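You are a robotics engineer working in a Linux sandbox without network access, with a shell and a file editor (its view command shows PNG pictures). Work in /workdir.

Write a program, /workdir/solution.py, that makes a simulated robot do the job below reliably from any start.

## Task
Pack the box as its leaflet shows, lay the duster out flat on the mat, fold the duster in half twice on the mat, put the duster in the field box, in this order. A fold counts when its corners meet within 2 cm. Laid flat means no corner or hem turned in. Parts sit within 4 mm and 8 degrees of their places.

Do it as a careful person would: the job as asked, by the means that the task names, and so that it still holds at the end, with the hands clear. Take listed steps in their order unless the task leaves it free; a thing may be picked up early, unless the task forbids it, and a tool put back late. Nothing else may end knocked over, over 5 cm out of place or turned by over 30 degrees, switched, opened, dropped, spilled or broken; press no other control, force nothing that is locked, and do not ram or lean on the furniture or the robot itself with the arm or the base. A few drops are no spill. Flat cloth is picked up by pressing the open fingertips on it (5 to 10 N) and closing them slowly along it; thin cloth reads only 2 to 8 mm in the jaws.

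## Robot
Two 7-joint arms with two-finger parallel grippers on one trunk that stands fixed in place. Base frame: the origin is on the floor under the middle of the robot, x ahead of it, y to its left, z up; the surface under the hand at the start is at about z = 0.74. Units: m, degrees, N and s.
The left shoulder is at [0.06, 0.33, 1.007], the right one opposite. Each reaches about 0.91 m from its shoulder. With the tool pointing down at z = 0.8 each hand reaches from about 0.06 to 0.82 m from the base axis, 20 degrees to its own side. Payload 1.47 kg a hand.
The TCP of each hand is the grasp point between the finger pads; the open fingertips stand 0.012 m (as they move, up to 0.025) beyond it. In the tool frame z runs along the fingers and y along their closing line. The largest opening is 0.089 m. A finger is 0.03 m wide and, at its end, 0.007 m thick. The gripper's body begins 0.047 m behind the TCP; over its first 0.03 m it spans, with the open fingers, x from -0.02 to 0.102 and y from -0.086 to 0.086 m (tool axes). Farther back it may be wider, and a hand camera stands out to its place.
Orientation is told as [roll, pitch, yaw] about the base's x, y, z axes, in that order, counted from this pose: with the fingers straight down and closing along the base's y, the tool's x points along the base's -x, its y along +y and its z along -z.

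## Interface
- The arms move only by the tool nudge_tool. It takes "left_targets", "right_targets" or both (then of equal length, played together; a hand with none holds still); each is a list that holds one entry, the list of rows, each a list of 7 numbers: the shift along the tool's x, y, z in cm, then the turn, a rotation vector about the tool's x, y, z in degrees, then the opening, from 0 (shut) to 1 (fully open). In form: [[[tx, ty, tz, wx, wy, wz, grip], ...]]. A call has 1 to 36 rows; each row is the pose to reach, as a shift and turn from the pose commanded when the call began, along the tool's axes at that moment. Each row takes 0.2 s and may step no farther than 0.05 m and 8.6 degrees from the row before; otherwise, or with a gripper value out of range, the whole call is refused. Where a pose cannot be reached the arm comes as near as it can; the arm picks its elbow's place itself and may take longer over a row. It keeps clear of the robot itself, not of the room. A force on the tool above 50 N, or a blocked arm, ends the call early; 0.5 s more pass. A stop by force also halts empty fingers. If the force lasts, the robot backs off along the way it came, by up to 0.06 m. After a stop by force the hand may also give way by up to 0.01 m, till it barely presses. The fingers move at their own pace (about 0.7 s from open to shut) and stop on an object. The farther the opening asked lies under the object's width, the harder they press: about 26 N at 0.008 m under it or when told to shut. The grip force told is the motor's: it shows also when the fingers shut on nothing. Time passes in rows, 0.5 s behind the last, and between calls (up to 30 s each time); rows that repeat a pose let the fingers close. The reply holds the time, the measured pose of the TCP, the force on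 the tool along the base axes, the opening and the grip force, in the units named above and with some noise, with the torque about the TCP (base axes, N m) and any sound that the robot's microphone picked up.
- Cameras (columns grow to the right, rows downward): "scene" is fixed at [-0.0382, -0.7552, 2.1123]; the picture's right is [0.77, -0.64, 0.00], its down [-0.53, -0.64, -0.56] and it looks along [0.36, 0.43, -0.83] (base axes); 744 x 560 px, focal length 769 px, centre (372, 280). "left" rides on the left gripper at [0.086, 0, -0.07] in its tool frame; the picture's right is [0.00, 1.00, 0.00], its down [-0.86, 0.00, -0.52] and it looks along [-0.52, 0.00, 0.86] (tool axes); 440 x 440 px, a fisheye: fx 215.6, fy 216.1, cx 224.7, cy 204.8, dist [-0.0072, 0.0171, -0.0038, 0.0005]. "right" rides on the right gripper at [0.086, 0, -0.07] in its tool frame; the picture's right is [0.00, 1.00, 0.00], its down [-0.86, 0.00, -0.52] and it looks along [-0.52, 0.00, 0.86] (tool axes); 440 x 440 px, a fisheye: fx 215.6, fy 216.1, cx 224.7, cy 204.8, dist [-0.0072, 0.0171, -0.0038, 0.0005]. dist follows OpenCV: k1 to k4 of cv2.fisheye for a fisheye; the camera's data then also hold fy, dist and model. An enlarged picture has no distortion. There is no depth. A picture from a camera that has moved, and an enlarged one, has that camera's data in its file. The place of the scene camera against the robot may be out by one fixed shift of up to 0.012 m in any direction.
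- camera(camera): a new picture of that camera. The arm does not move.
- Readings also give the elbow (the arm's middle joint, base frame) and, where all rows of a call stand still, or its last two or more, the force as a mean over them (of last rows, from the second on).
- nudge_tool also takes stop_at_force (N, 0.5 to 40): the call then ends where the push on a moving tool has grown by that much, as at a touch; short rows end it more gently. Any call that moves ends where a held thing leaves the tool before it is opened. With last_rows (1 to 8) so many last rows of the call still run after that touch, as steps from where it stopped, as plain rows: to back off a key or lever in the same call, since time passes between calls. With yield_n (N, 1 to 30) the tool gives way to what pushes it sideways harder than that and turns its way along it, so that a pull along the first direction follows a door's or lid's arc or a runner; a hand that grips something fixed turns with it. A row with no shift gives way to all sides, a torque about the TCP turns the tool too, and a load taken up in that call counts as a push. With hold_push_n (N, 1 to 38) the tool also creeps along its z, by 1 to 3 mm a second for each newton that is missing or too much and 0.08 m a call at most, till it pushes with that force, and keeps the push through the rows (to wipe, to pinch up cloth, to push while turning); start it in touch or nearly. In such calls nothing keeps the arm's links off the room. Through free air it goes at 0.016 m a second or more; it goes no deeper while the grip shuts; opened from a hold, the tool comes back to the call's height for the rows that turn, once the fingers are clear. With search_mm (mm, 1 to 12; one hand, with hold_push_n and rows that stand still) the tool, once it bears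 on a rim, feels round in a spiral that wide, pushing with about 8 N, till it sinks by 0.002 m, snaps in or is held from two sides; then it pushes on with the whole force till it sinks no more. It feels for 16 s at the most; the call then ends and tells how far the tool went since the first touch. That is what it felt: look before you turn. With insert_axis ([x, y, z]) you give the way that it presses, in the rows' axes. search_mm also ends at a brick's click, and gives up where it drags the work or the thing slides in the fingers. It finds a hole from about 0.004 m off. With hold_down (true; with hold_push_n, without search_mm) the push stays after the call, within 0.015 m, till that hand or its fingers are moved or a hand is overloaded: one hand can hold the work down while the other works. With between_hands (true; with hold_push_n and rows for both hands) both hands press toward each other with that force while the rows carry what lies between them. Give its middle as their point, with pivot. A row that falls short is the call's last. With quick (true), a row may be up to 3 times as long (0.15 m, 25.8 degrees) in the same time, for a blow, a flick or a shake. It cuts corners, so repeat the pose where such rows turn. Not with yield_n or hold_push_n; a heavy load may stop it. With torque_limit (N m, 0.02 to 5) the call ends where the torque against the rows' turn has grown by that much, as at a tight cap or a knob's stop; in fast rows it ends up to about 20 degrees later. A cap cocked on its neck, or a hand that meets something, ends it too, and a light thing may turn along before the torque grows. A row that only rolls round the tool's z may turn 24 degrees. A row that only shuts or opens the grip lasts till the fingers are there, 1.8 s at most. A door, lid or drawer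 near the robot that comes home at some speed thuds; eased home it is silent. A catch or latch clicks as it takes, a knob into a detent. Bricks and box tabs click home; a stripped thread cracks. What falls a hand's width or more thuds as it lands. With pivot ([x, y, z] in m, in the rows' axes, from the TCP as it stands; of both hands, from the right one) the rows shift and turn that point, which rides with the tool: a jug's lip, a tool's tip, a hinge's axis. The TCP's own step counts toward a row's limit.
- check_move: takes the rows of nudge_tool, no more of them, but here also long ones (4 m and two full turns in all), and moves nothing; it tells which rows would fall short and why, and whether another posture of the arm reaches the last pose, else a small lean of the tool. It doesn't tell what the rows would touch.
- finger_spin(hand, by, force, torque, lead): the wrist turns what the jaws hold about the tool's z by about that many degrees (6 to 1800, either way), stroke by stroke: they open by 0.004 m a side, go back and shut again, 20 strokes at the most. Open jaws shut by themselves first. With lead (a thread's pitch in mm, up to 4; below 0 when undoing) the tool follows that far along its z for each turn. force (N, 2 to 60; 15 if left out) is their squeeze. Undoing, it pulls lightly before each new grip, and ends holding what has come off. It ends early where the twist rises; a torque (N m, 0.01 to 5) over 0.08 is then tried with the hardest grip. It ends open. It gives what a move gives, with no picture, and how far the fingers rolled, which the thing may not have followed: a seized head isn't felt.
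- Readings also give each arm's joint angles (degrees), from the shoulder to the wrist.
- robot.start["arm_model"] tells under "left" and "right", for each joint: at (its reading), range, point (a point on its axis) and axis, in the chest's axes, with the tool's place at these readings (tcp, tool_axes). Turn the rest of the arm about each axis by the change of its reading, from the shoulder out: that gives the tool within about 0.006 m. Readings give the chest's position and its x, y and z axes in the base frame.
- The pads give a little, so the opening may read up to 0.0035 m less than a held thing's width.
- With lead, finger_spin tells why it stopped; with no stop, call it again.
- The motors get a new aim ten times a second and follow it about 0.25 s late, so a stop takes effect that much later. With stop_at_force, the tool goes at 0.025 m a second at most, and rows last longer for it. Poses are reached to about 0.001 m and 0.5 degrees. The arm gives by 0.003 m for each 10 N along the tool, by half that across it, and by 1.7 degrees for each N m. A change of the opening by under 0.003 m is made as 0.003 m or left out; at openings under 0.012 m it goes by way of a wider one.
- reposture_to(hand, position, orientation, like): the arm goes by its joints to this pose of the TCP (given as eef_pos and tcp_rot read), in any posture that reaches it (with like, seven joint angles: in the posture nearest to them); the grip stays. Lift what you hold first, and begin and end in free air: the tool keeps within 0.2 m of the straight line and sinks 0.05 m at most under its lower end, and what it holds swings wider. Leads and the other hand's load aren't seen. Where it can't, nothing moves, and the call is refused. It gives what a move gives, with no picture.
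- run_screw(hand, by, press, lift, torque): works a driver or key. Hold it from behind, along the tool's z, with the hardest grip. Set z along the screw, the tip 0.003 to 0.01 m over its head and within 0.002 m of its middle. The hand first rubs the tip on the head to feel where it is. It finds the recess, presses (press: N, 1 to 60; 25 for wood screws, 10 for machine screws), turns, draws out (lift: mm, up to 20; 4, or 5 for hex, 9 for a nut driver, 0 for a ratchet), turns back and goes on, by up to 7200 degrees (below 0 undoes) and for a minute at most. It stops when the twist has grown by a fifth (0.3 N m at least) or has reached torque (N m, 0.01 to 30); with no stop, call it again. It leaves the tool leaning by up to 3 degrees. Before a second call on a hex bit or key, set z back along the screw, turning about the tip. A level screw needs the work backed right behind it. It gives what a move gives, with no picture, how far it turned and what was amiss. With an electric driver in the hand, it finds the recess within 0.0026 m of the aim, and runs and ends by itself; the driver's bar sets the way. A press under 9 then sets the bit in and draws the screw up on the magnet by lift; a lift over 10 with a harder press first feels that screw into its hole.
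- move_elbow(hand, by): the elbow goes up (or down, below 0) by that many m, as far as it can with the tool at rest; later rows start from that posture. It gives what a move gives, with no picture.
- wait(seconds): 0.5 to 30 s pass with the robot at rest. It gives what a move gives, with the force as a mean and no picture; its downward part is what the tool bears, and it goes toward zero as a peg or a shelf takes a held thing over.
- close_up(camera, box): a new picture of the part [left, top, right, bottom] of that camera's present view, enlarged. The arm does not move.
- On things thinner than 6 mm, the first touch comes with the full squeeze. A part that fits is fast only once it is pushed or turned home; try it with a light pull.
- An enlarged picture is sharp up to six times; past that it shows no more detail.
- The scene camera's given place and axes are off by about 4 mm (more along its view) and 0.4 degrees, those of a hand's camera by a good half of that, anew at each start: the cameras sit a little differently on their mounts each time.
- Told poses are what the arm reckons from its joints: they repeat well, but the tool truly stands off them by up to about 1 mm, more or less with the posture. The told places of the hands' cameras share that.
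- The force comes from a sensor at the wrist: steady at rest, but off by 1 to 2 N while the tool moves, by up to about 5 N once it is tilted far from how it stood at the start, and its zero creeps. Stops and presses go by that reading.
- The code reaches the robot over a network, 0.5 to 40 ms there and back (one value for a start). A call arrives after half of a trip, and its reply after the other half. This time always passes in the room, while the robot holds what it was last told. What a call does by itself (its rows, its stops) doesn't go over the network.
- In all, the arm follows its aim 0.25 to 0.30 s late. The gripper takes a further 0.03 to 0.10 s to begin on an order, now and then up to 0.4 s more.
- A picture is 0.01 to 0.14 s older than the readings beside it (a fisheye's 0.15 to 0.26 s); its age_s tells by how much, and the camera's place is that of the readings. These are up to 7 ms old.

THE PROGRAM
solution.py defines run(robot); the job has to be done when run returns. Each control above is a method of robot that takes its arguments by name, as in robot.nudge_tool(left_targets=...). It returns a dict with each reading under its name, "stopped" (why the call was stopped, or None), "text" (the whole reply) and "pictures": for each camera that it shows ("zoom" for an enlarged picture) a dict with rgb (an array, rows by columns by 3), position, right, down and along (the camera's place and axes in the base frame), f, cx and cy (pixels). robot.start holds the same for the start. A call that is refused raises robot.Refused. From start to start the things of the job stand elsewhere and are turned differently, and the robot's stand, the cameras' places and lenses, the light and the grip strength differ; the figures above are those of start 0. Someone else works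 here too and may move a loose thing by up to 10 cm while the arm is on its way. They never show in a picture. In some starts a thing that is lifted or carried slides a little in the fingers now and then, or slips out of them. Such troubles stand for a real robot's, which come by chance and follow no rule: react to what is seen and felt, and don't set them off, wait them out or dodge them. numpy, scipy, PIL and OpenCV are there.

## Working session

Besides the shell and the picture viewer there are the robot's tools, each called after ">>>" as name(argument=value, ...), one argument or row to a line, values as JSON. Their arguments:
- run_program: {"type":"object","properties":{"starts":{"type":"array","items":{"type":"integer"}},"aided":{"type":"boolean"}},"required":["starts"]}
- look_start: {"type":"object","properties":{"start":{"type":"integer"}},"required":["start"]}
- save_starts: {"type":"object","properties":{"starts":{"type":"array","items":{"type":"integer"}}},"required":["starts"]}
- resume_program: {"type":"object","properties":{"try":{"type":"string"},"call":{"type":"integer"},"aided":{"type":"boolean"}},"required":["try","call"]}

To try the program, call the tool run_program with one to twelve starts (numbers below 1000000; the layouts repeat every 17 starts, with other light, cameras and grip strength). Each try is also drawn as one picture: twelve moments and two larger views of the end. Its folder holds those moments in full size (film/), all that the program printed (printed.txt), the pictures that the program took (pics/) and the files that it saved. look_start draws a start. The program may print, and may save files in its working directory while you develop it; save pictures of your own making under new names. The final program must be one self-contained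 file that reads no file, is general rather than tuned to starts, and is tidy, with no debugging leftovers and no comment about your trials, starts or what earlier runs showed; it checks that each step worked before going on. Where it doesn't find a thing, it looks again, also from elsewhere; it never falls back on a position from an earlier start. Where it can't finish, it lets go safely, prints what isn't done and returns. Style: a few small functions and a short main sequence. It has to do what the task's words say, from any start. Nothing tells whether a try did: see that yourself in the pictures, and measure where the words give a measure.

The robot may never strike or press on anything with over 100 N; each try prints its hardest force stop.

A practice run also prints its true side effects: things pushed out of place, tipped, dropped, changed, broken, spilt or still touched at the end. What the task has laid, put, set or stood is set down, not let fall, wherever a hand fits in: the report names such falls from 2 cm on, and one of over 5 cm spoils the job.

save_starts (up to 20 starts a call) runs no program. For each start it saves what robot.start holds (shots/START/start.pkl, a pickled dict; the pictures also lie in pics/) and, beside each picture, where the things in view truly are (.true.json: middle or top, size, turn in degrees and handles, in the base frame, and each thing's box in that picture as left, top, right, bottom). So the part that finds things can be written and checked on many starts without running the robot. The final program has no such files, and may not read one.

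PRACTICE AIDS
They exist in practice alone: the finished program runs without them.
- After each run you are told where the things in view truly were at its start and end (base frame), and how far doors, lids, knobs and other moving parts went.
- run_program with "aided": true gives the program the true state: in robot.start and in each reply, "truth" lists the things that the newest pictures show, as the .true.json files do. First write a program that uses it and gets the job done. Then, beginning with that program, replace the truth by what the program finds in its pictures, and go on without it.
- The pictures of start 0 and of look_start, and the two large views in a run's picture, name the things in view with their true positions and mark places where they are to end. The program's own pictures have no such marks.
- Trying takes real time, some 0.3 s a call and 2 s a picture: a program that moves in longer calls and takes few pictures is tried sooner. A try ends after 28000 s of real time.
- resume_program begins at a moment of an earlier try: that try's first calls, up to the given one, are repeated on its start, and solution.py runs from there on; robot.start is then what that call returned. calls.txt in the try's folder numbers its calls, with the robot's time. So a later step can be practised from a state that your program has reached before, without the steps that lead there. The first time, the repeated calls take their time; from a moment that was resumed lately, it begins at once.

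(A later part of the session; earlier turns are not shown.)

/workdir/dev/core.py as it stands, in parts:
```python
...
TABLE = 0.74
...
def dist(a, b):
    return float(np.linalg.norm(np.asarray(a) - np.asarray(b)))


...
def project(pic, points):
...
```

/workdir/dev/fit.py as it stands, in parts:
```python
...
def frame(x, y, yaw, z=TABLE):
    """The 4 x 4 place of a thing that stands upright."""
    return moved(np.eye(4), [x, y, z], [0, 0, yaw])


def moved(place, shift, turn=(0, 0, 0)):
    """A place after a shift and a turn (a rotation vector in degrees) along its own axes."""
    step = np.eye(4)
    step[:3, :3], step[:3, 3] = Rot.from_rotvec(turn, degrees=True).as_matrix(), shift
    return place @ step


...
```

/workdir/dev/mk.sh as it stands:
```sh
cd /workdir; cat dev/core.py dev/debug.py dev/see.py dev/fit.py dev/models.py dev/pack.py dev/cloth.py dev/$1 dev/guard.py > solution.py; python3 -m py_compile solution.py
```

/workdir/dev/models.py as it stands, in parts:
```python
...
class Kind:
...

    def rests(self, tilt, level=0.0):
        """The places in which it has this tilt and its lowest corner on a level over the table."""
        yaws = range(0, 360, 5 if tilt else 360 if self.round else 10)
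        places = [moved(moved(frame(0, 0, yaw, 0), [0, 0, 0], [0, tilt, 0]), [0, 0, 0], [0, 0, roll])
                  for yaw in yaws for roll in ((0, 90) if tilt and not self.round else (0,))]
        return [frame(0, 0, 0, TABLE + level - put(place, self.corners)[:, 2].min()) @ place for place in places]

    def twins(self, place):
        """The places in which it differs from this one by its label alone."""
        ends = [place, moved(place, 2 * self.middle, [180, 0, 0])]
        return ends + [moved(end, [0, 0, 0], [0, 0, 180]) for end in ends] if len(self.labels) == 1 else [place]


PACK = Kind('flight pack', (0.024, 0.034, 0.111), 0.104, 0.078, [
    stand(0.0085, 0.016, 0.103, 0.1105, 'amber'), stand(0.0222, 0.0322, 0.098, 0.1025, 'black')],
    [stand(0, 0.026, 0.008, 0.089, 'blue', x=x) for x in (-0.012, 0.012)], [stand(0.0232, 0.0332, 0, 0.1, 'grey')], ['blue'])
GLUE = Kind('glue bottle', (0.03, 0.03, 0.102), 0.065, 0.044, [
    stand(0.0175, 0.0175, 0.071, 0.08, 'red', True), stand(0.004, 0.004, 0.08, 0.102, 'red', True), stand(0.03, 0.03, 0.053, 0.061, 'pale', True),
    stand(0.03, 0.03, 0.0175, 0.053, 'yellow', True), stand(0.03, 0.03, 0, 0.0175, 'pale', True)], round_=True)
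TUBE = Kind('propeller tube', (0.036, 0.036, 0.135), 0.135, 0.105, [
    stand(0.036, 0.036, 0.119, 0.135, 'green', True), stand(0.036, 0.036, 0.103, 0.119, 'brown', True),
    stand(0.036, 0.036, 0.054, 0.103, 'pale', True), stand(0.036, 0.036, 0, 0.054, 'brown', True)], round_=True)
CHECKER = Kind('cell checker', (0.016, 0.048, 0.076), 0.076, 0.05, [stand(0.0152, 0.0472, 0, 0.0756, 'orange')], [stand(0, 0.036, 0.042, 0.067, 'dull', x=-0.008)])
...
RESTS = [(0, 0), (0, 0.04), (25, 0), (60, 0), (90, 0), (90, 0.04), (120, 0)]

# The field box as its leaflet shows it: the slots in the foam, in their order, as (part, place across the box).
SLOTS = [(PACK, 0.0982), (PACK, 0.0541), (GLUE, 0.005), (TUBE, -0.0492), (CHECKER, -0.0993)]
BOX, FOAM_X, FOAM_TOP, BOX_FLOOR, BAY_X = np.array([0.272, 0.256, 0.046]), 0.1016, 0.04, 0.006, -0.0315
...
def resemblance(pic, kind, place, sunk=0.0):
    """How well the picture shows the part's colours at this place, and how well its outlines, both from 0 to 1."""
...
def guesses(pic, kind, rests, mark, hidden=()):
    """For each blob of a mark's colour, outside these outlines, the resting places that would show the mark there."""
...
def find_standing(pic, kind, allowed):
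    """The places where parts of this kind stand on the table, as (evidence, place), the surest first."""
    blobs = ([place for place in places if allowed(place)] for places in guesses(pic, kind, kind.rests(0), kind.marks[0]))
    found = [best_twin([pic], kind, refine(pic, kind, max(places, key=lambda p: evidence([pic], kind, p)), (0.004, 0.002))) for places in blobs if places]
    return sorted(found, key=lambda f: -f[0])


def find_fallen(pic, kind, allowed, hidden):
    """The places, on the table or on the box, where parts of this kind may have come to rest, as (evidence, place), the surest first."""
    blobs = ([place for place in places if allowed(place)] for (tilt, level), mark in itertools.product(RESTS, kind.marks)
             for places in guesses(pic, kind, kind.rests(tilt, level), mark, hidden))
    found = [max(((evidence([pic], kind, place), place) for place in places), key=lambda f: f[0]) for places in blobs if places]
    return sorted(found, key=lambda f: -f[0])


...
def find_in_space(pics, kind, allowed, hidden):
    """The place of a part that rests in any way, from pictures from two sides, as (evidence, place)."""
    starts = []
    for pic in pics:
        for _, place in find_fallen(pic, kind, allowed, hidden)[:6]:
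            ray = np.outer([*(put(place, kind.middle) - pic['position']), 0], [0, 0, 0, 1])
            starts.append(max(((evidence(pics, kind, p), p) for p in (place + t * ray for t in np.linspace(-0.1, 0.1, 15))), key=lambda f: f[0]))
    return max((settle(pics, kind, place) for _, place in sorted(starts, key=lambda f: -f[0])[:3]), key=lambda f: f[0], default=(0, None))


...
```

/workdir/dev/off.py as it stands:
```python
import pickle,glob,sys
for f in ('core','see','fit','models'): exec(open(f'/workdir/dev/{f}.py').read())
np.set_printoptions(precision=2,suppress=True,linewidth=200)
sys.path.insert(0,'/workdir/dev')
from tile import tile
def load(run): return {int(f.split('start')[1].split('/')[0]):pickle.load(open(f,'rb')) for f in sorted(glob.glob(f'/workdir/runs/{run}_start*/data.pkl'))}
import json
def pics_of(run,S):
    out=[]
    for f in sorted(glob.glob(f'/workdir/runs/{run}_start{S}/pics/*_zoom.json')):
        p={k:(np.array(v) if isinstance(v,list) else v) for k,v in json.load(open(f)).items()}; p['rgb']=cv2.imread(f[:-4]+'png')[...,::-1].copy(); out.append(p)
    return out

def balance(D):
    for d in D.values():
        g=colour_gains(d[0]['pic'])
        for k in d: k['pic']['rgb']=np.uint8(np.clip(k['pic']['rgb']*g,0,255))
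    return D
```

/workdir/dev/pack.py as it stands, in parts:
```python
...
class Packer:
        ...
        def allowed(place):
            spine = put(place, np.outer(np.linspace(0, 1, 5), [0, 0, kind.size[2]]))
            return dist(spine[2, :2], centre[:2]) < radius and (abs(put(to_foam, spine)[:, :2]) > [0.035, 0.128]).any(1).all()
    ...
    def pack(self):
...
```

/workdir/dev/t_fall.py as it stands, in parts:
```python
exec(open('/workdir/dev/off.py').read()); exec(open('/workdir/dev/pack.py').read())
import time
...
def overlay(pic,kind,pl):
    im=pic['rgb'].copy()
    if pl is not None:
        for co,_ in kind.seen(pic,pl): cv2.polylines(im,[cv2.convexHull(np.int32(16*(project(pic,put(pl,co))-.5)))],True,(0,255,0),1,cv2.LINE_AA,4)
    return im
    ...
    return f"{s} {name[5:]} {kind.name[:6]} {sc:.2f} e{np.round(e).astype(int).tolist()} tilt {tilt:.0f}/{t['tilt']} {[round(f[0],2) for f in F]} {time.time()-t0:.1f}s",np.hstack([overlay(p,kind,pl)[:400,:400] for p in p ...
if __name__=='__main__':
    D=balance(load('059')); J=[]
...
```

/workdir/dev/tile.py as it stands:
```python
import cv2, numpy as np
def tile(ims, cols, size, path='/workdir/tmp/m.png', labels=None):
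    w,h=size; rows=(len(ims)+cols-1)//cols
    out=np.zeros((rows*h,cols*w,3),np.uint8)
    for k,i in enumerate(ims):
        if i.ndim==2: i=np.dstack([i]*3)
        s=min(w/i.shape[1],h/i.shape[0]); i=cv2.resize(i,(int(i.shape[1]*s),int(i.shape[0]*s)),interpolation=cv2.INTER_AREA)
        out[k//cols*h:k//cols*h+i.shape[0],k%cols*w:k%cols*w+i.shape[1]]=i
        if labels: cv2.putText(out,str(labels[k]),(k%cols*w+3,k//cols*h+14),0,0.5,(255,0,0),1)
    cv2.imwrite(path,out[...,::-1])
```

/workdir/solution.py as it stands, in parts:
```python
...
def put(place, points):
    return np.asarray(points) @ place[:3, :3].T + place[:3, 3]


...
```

View /workdir/tmp/m.png

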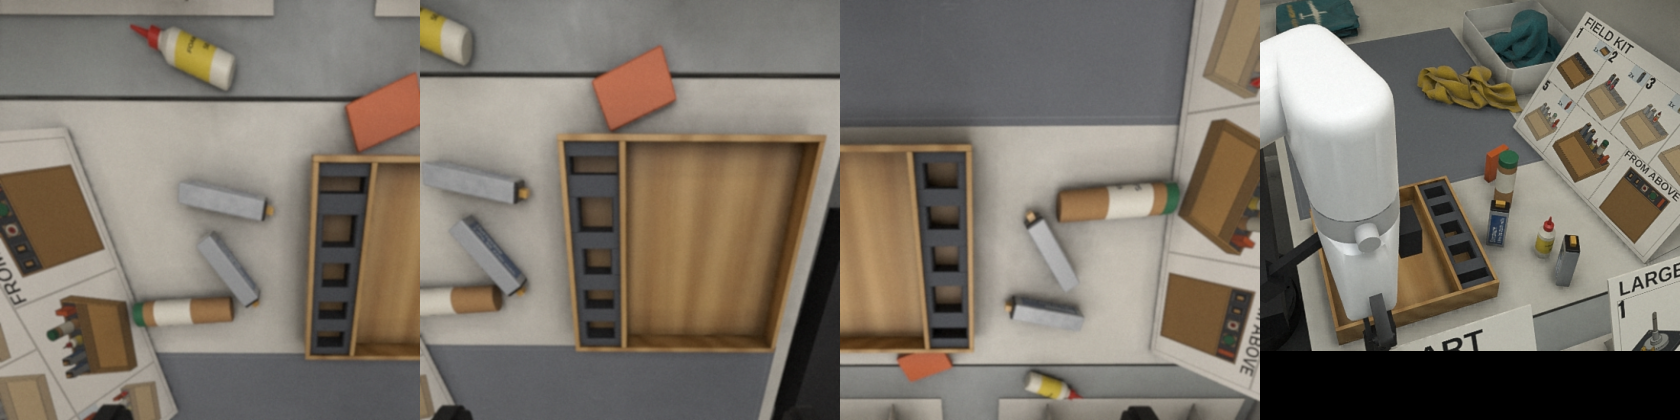

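```bash
cd /workdir && python3 - <<'EOF'
s=open('dev/models.py').read()
a=s.index('    def rests('); b=s.index('    def twins')
s=s[:a]+'''    def rests(self, tilt=0, level=0.0, roll=0):
        """The places in which it has this tilt and roll, and its lowest corner on a level over the table."""
        rest = moved(moved(np.eye(4), [0, 0, 0], [0, tilt, 0]), [0, 0, 0], [0, 0, roll])
        z = TABLE + level - put(rest, self.corners)[:, 2].min()
        return [frame(0, 0, yaw, z) @ rest for yaw in range(0, 360, 5 if tilt else 360 if self.round else 10)]

'''+s[b:]
s=s.replace("kind.rests(0), kind","kind.rests(), kind")
s=s.replace("""    blobs = ([place for place in places if allowed(place)] for (tilt, level), mark in itertools.product(RESTS, kind.marks)
             for places in guesses(pic, kind, kind.rests(tilt, level), mark, hidden))
""","""    ways = [kind.rests(tilt, level, roll) for tilt, level in RESTS for roll in ((0, 90) if tilt and not kind.round else (0,))]
    blobs = ([place for place in places if allowed(place)] for rests in ways for mark in kind.marks for places in guesses(pic, kind, rests, mark, hidden))
""").replace("hidden)[:6]","hidden)[:10]").replace("-f[0])[:3])","-f[0])[:4])")
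open('dev/models.py','w').write(s)
EOF
cat > dev/t_sv.py <<'EOF'
exec(open('/workdir/dev/off.py').read()); exec(open('/workdir/dev/pack.py').read())
import time
def job(a):
    run,S,i,k,box=a; pic=k['pic']; R=[]
    to_foam=np.linalg.inv(moved(box,[FOAM_X,0,0]))
    for kind in (TUBE,GLUE,CHECKER,PACK):
        T=[t for t in k['things'] if t['name']==kind.name and 'centre' in t]
        for s,pl in find_standing(pic,kind,lambda pl:(abs(put(to_foam,pl[:3,3])[:2])>[0.035,0.128]).any() and pl[0,3]<0.76):
            ok=any(dist(t['centre'],put(pl,kind.middle))<0.012 and t['tilt']<5 for t in T)
            R.append((ok,kind.name[:5],round(s,2),run,S,i))
    return R
if __name__=='__main__':
    J=[]
    for run in ('058','059'):
        for S,d in balance(load(run)).items():
            b=[t for k in d for t in k['things'] if t['name']=='field box' and 'centre' in t][0]
            J+=[(run,S,i,k,frame(*b['centre'][:2],0)) for i,k in enumerate(d) if k['name'].startswith('survey')][:6]
    from multiprocessing import Pool
    R=sum(Pool(2).map(job,J),[])
    for n in ('prope','glue ','cell ','fligh'):
        print(n,'true',len([r for r in R if r[0] and r[1]==n]),sorted(r[2] for r in R if r[0] and r[1]==n)[:14])
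        print('    false',[r[2:] for r in sorted((r for r in R if not r[0] and r[1]==n),key=lambda r:-r[2])[:8]])
EOF
time python3 dev/t_fall.py; time python3 dev/t_sv.py
```

```text
45 48
good: [0.74, 0.75, 0.76, 0.76, 0.78, 0.78, 0.78, 0.78, 0.78, 0.79, 0.79, 0.79, 0.8, 0.8, 0.8, 0.81, 0.82, 0.82, 0.82, 0.83, 0.83, 0.83, 0.83, 0.83, 0.83, 0.83, 0.83, 0.84, 0.85, 0.86, 0.86, 0.87, 0.87, 0.88, 0.89, 0.89, 0.89, 0.9, 0.91, 0.93, 0.94, 0.95, 0.96, 0.97, 0.97]
17 4 cell c 0.75 e[-3, 2, -4] tilt 61/50 [0.75] 1.0s
20 1 flight 0.75 e[0, 2, -6] tilt 90/90 [np.float64(0.75)] 1.7s
20 2 glue b 0.23 e[7, 7, 29] tilt 59/90 [0.23] 1.1s
prope true 67 [0.67, 0.68, 0.71, 0.71, 0.71, 0.72, 0.72, 0.72, 0.72, 0.72, 0.72, 0.72, 0.73, 0.73]
    false []
glue  true 48 [0.41, 0.59, 0.59, 0.67, 0.7, 0.71, 0.71, 0.71, 0.71, 0.71, 0.72, 0.72, 0.72, 0.72]
    false [(0.51, '059', 27, 0), (0.49, '059', 23, 6), (0.46, '059', 28, 5), (0.42, '059', 22, 0), (0.4, '059', 32, 6), (0.39, '059', 25, 0), (0.39, '059', 25, 5), (0.38, '059', 28, 0)]
cell  true 68 [0.41, 0.41, 0.42, 0.43, 0.68, 0.69, 0.7, 0.71, 0.83, 0.83, 0.84, 0.84, 0.84, 0.85]
    false [(0.85, '059', 24, 0), (0.68, '059', 17, 6), (0.68, '059', 31, 0), (0.67, '059', 28, 6), (0.66, '059', 31, 5), (0.65, '059', 28, 5), (0.64, '059', 26, 6), (0.59, '059', 32, 6)]
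fligh true 60 [0.64, 0.66, 0.73, 0.74, 0.74, 0.78, 0.78, 0.78, 0.79, 0.79, 0.79, 0.79, 0.79, 0.8]
    false [(0.56, '059', 17, 6), (0.49, '059', 31, 0), (0.47, '059', 17, 0), (0.47, '059', 24, 5), (0.46, '059', 17, 6), (0.45, '058', 25, 2), (0.45, '058', 27, 0), (0.45, '059', 24, 0)]
real	0m35.797s
user	1m9.292s
sys	0m0.399s

real	0m12.626s
user	0m23.289s
sys	0m0.382s
```

```bash
cd /workdir && cat > dev/t_sv2.py <<'EOF'
exec(open('/workdir/dev/off.py').read()); exec(open('/workdir/dev/pack.py').read())
import time
def job(a):
    S,k,T0=a; pic=k['pic']; R=[]; t0=time.time()
    for kind in (TUBE,GLUE,CHECKER,PACK):
        T=[t for t in T0 if t['name']==kind.name]
        F=find_fallen(pic,kind,lambda pl:0.2<put(pl,kind.middle)[0]<0.74,())
        for j,t in enumerate(T):
            if t['tilt']>4:
                uv=project(pic,np.array(t['centre']))
                R.append(('T',S,kind.name[:5],j,k['name'],max([round(s,2) for s,pl in F if dist(put(pl,kind.middle)[:2],t['centre'][:2])<0.035],default=0) if (uv>10).all() and (uv<np.array(pic['rgb'].shape[1::-1])-10).all() else None))
        R.append(('F',S,kind.name[:5],0,k['name'],max([round(s,2) for s,pl in F if all(dist(put(pl,kind.middle)[:2],t['centre'][:2])>0.09 for t in T)],default=0)))
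    R.append(('time',time.time()-t0))
    return R
if __name__=='__main__':
    J=[]
    for S,d in balance(load('059')).items():
        T0=[]
        for k in d:
            for t in k['things']:
                if 'centre' in t and not any(u['name']==t['name'] and dist(u['centre'],t['centre'])<0.02 for u in T0): T0.append(t)
        J+=[(S,k,T0) for k in d if k['name'].startswith('survey')]
    from multiprocessing import Pool
    R=sum(Pool(2).map(job,J),[])
    G={}
    for r in R:
        if r[0]=='T': G.setdefault(r[1:4],[]).append(r[5])
    for n in ('prope','glue ','cell ','fligh'):
        print(n,[v for k,v in G.items() if k[1]==n]); print('   false',sorted([r[5] for r in R if r[0]=='F' and r[2]==n])[::-1][:18])
    print(np.mean([r[1] for r in R if r[0]=='time']))
EOF
time python3 dev/t_sv2.py
```

```text
prope [[None, 0.63, 0], [0.55, 0, 0.54], [0.56, 0.6, 0.73], [0.86, 0.83, 0.56], [0.81, 0.66, 0.6], [0.73, 0.59, 0.37], [0.58, 0, 0.57], [0.65, 0, 0.47]]
   false [0.36, 0.35, 0.34, 0.28, 0.27, 0, 0, 0, 0, 0, 0, 0, 0, 0, 0, 0, 0, 0]
glue  [[0.59, 0.59, 0.57], [0.58, 0.51, 0.59], [0.6, None, 0.55], [0.53, 0.52, 0.52], [0.57, 0.54, 0.55], [0.59, 0.61, 0.6], [0.56, 0.49, 0.62], [0.54, 0.55, 0.58], [0.61, 0.59, 0.56], [0.6, 0.55, 0.56], [0.59, 0.57, 0.53]]
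   false [0, 0, 0, 0, 0, 0, 0, 0, 0, 0, 0, 0, 0, 0, 0, 0, 0, 0]
cell  [[0.4, 0.62, 0.77], [0.73, 0.61, 0.88], [0.37, 0.4, 0.67], [0.92, 0.63, 0.8], [0.41, 0.42, 0.42], [0.67, 0.54, 0.75], [0.91, 0.93, 0.93], [0.83, 0.68, 0.89], [0.78, 0.78, 0.62], [0.42, 0.78, 0.61]]
   false [0, 0, 0, 0, 0, 0, 0, 0, 0, 0, 0, 0, 0, 0, 0, 0, 0, 0]
fligh [[0.76, 0.85, 0.81], [0.87, 0.89, 0.75], [0.67, 0.64, 0.6], [0, 0.7, 0], [None, None, None], [0.53, 0.61, 0.8], [0.86, 0.9, 0.75], [0.76, 0.79, 0.54], [0.81, 0.87, 0.58], [0.43, 0.39, 0.8], [0.69, 0.61, 0], [0.79, 0.79, 0.84], [0, 0.22, 0], [0.81, 0.67, 0.61], [0.7, 0.8, 0.37], [0.76, None, 0.54]]
   false [0.8, 0.77, 0.74, 0.74, 0.73, 0.72, 0.71, 0.7, 0.69, 0.69, 0.69, 0.68, 0.68, 0.67, 0.67, 0.66, 0.66, 0.66]
2.104540314939287
real	0m42.748s
user	1m16.162s
sys	0m0.168s
```

```bash
cd /workdir && cat > dev/t_sv3.py <<'EOF'
exec(open('/workdir/dev/t_fall.py').read().split('def job')[0])
def job(a):
    S,k,T0=a; pic=k['pic']; kind=PACK
    T=[t for t in T0 if t['name']==kind.name]
    F=[f for f in find_fallen(pic,kind,lambda pl:0.2<put(pl,kind.middle)[0]<0.74,()) if all(dist(put(f[1],kind.middle)[:2],t['centre'][:2])>0.07 for t in T)]
    if not F: return 0,None,''
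    s,pl=F[0]; c=project(pic,put(pl,kind.middle)).astype(int); im=np.pad(overlay(pic,kind,pl),((80,80),(80,80),(0,0)))
    c=np.clip(c,0,np.array(pic['rgb'].shape[1::-1]))
    return s,im[c[1]:c[1]+160,c[0]:c[0]+160],f'{S} {s:.2f} {np.round(resemblance(pic,kind,pl),2)}'
if __name__=='__main__':
    J=[]
    for S,d in balance(load('059')).items():
        T0=[t for k in d for t in k['things'] if 'centre' in t]
        J+=[(S,k,T0) for k in d if k['name'].startswith('survey')]
    from multiprocessing import Pool
    R=sorted(Pool(2).map(job,J),key=lambda r:-r[0])[:18]
    tile([r[1] for r in R],6,(240,240),labels=[r[2] for r in R])
EOF
python3 dev/t_sv3.py
```

```text
(no output)
```

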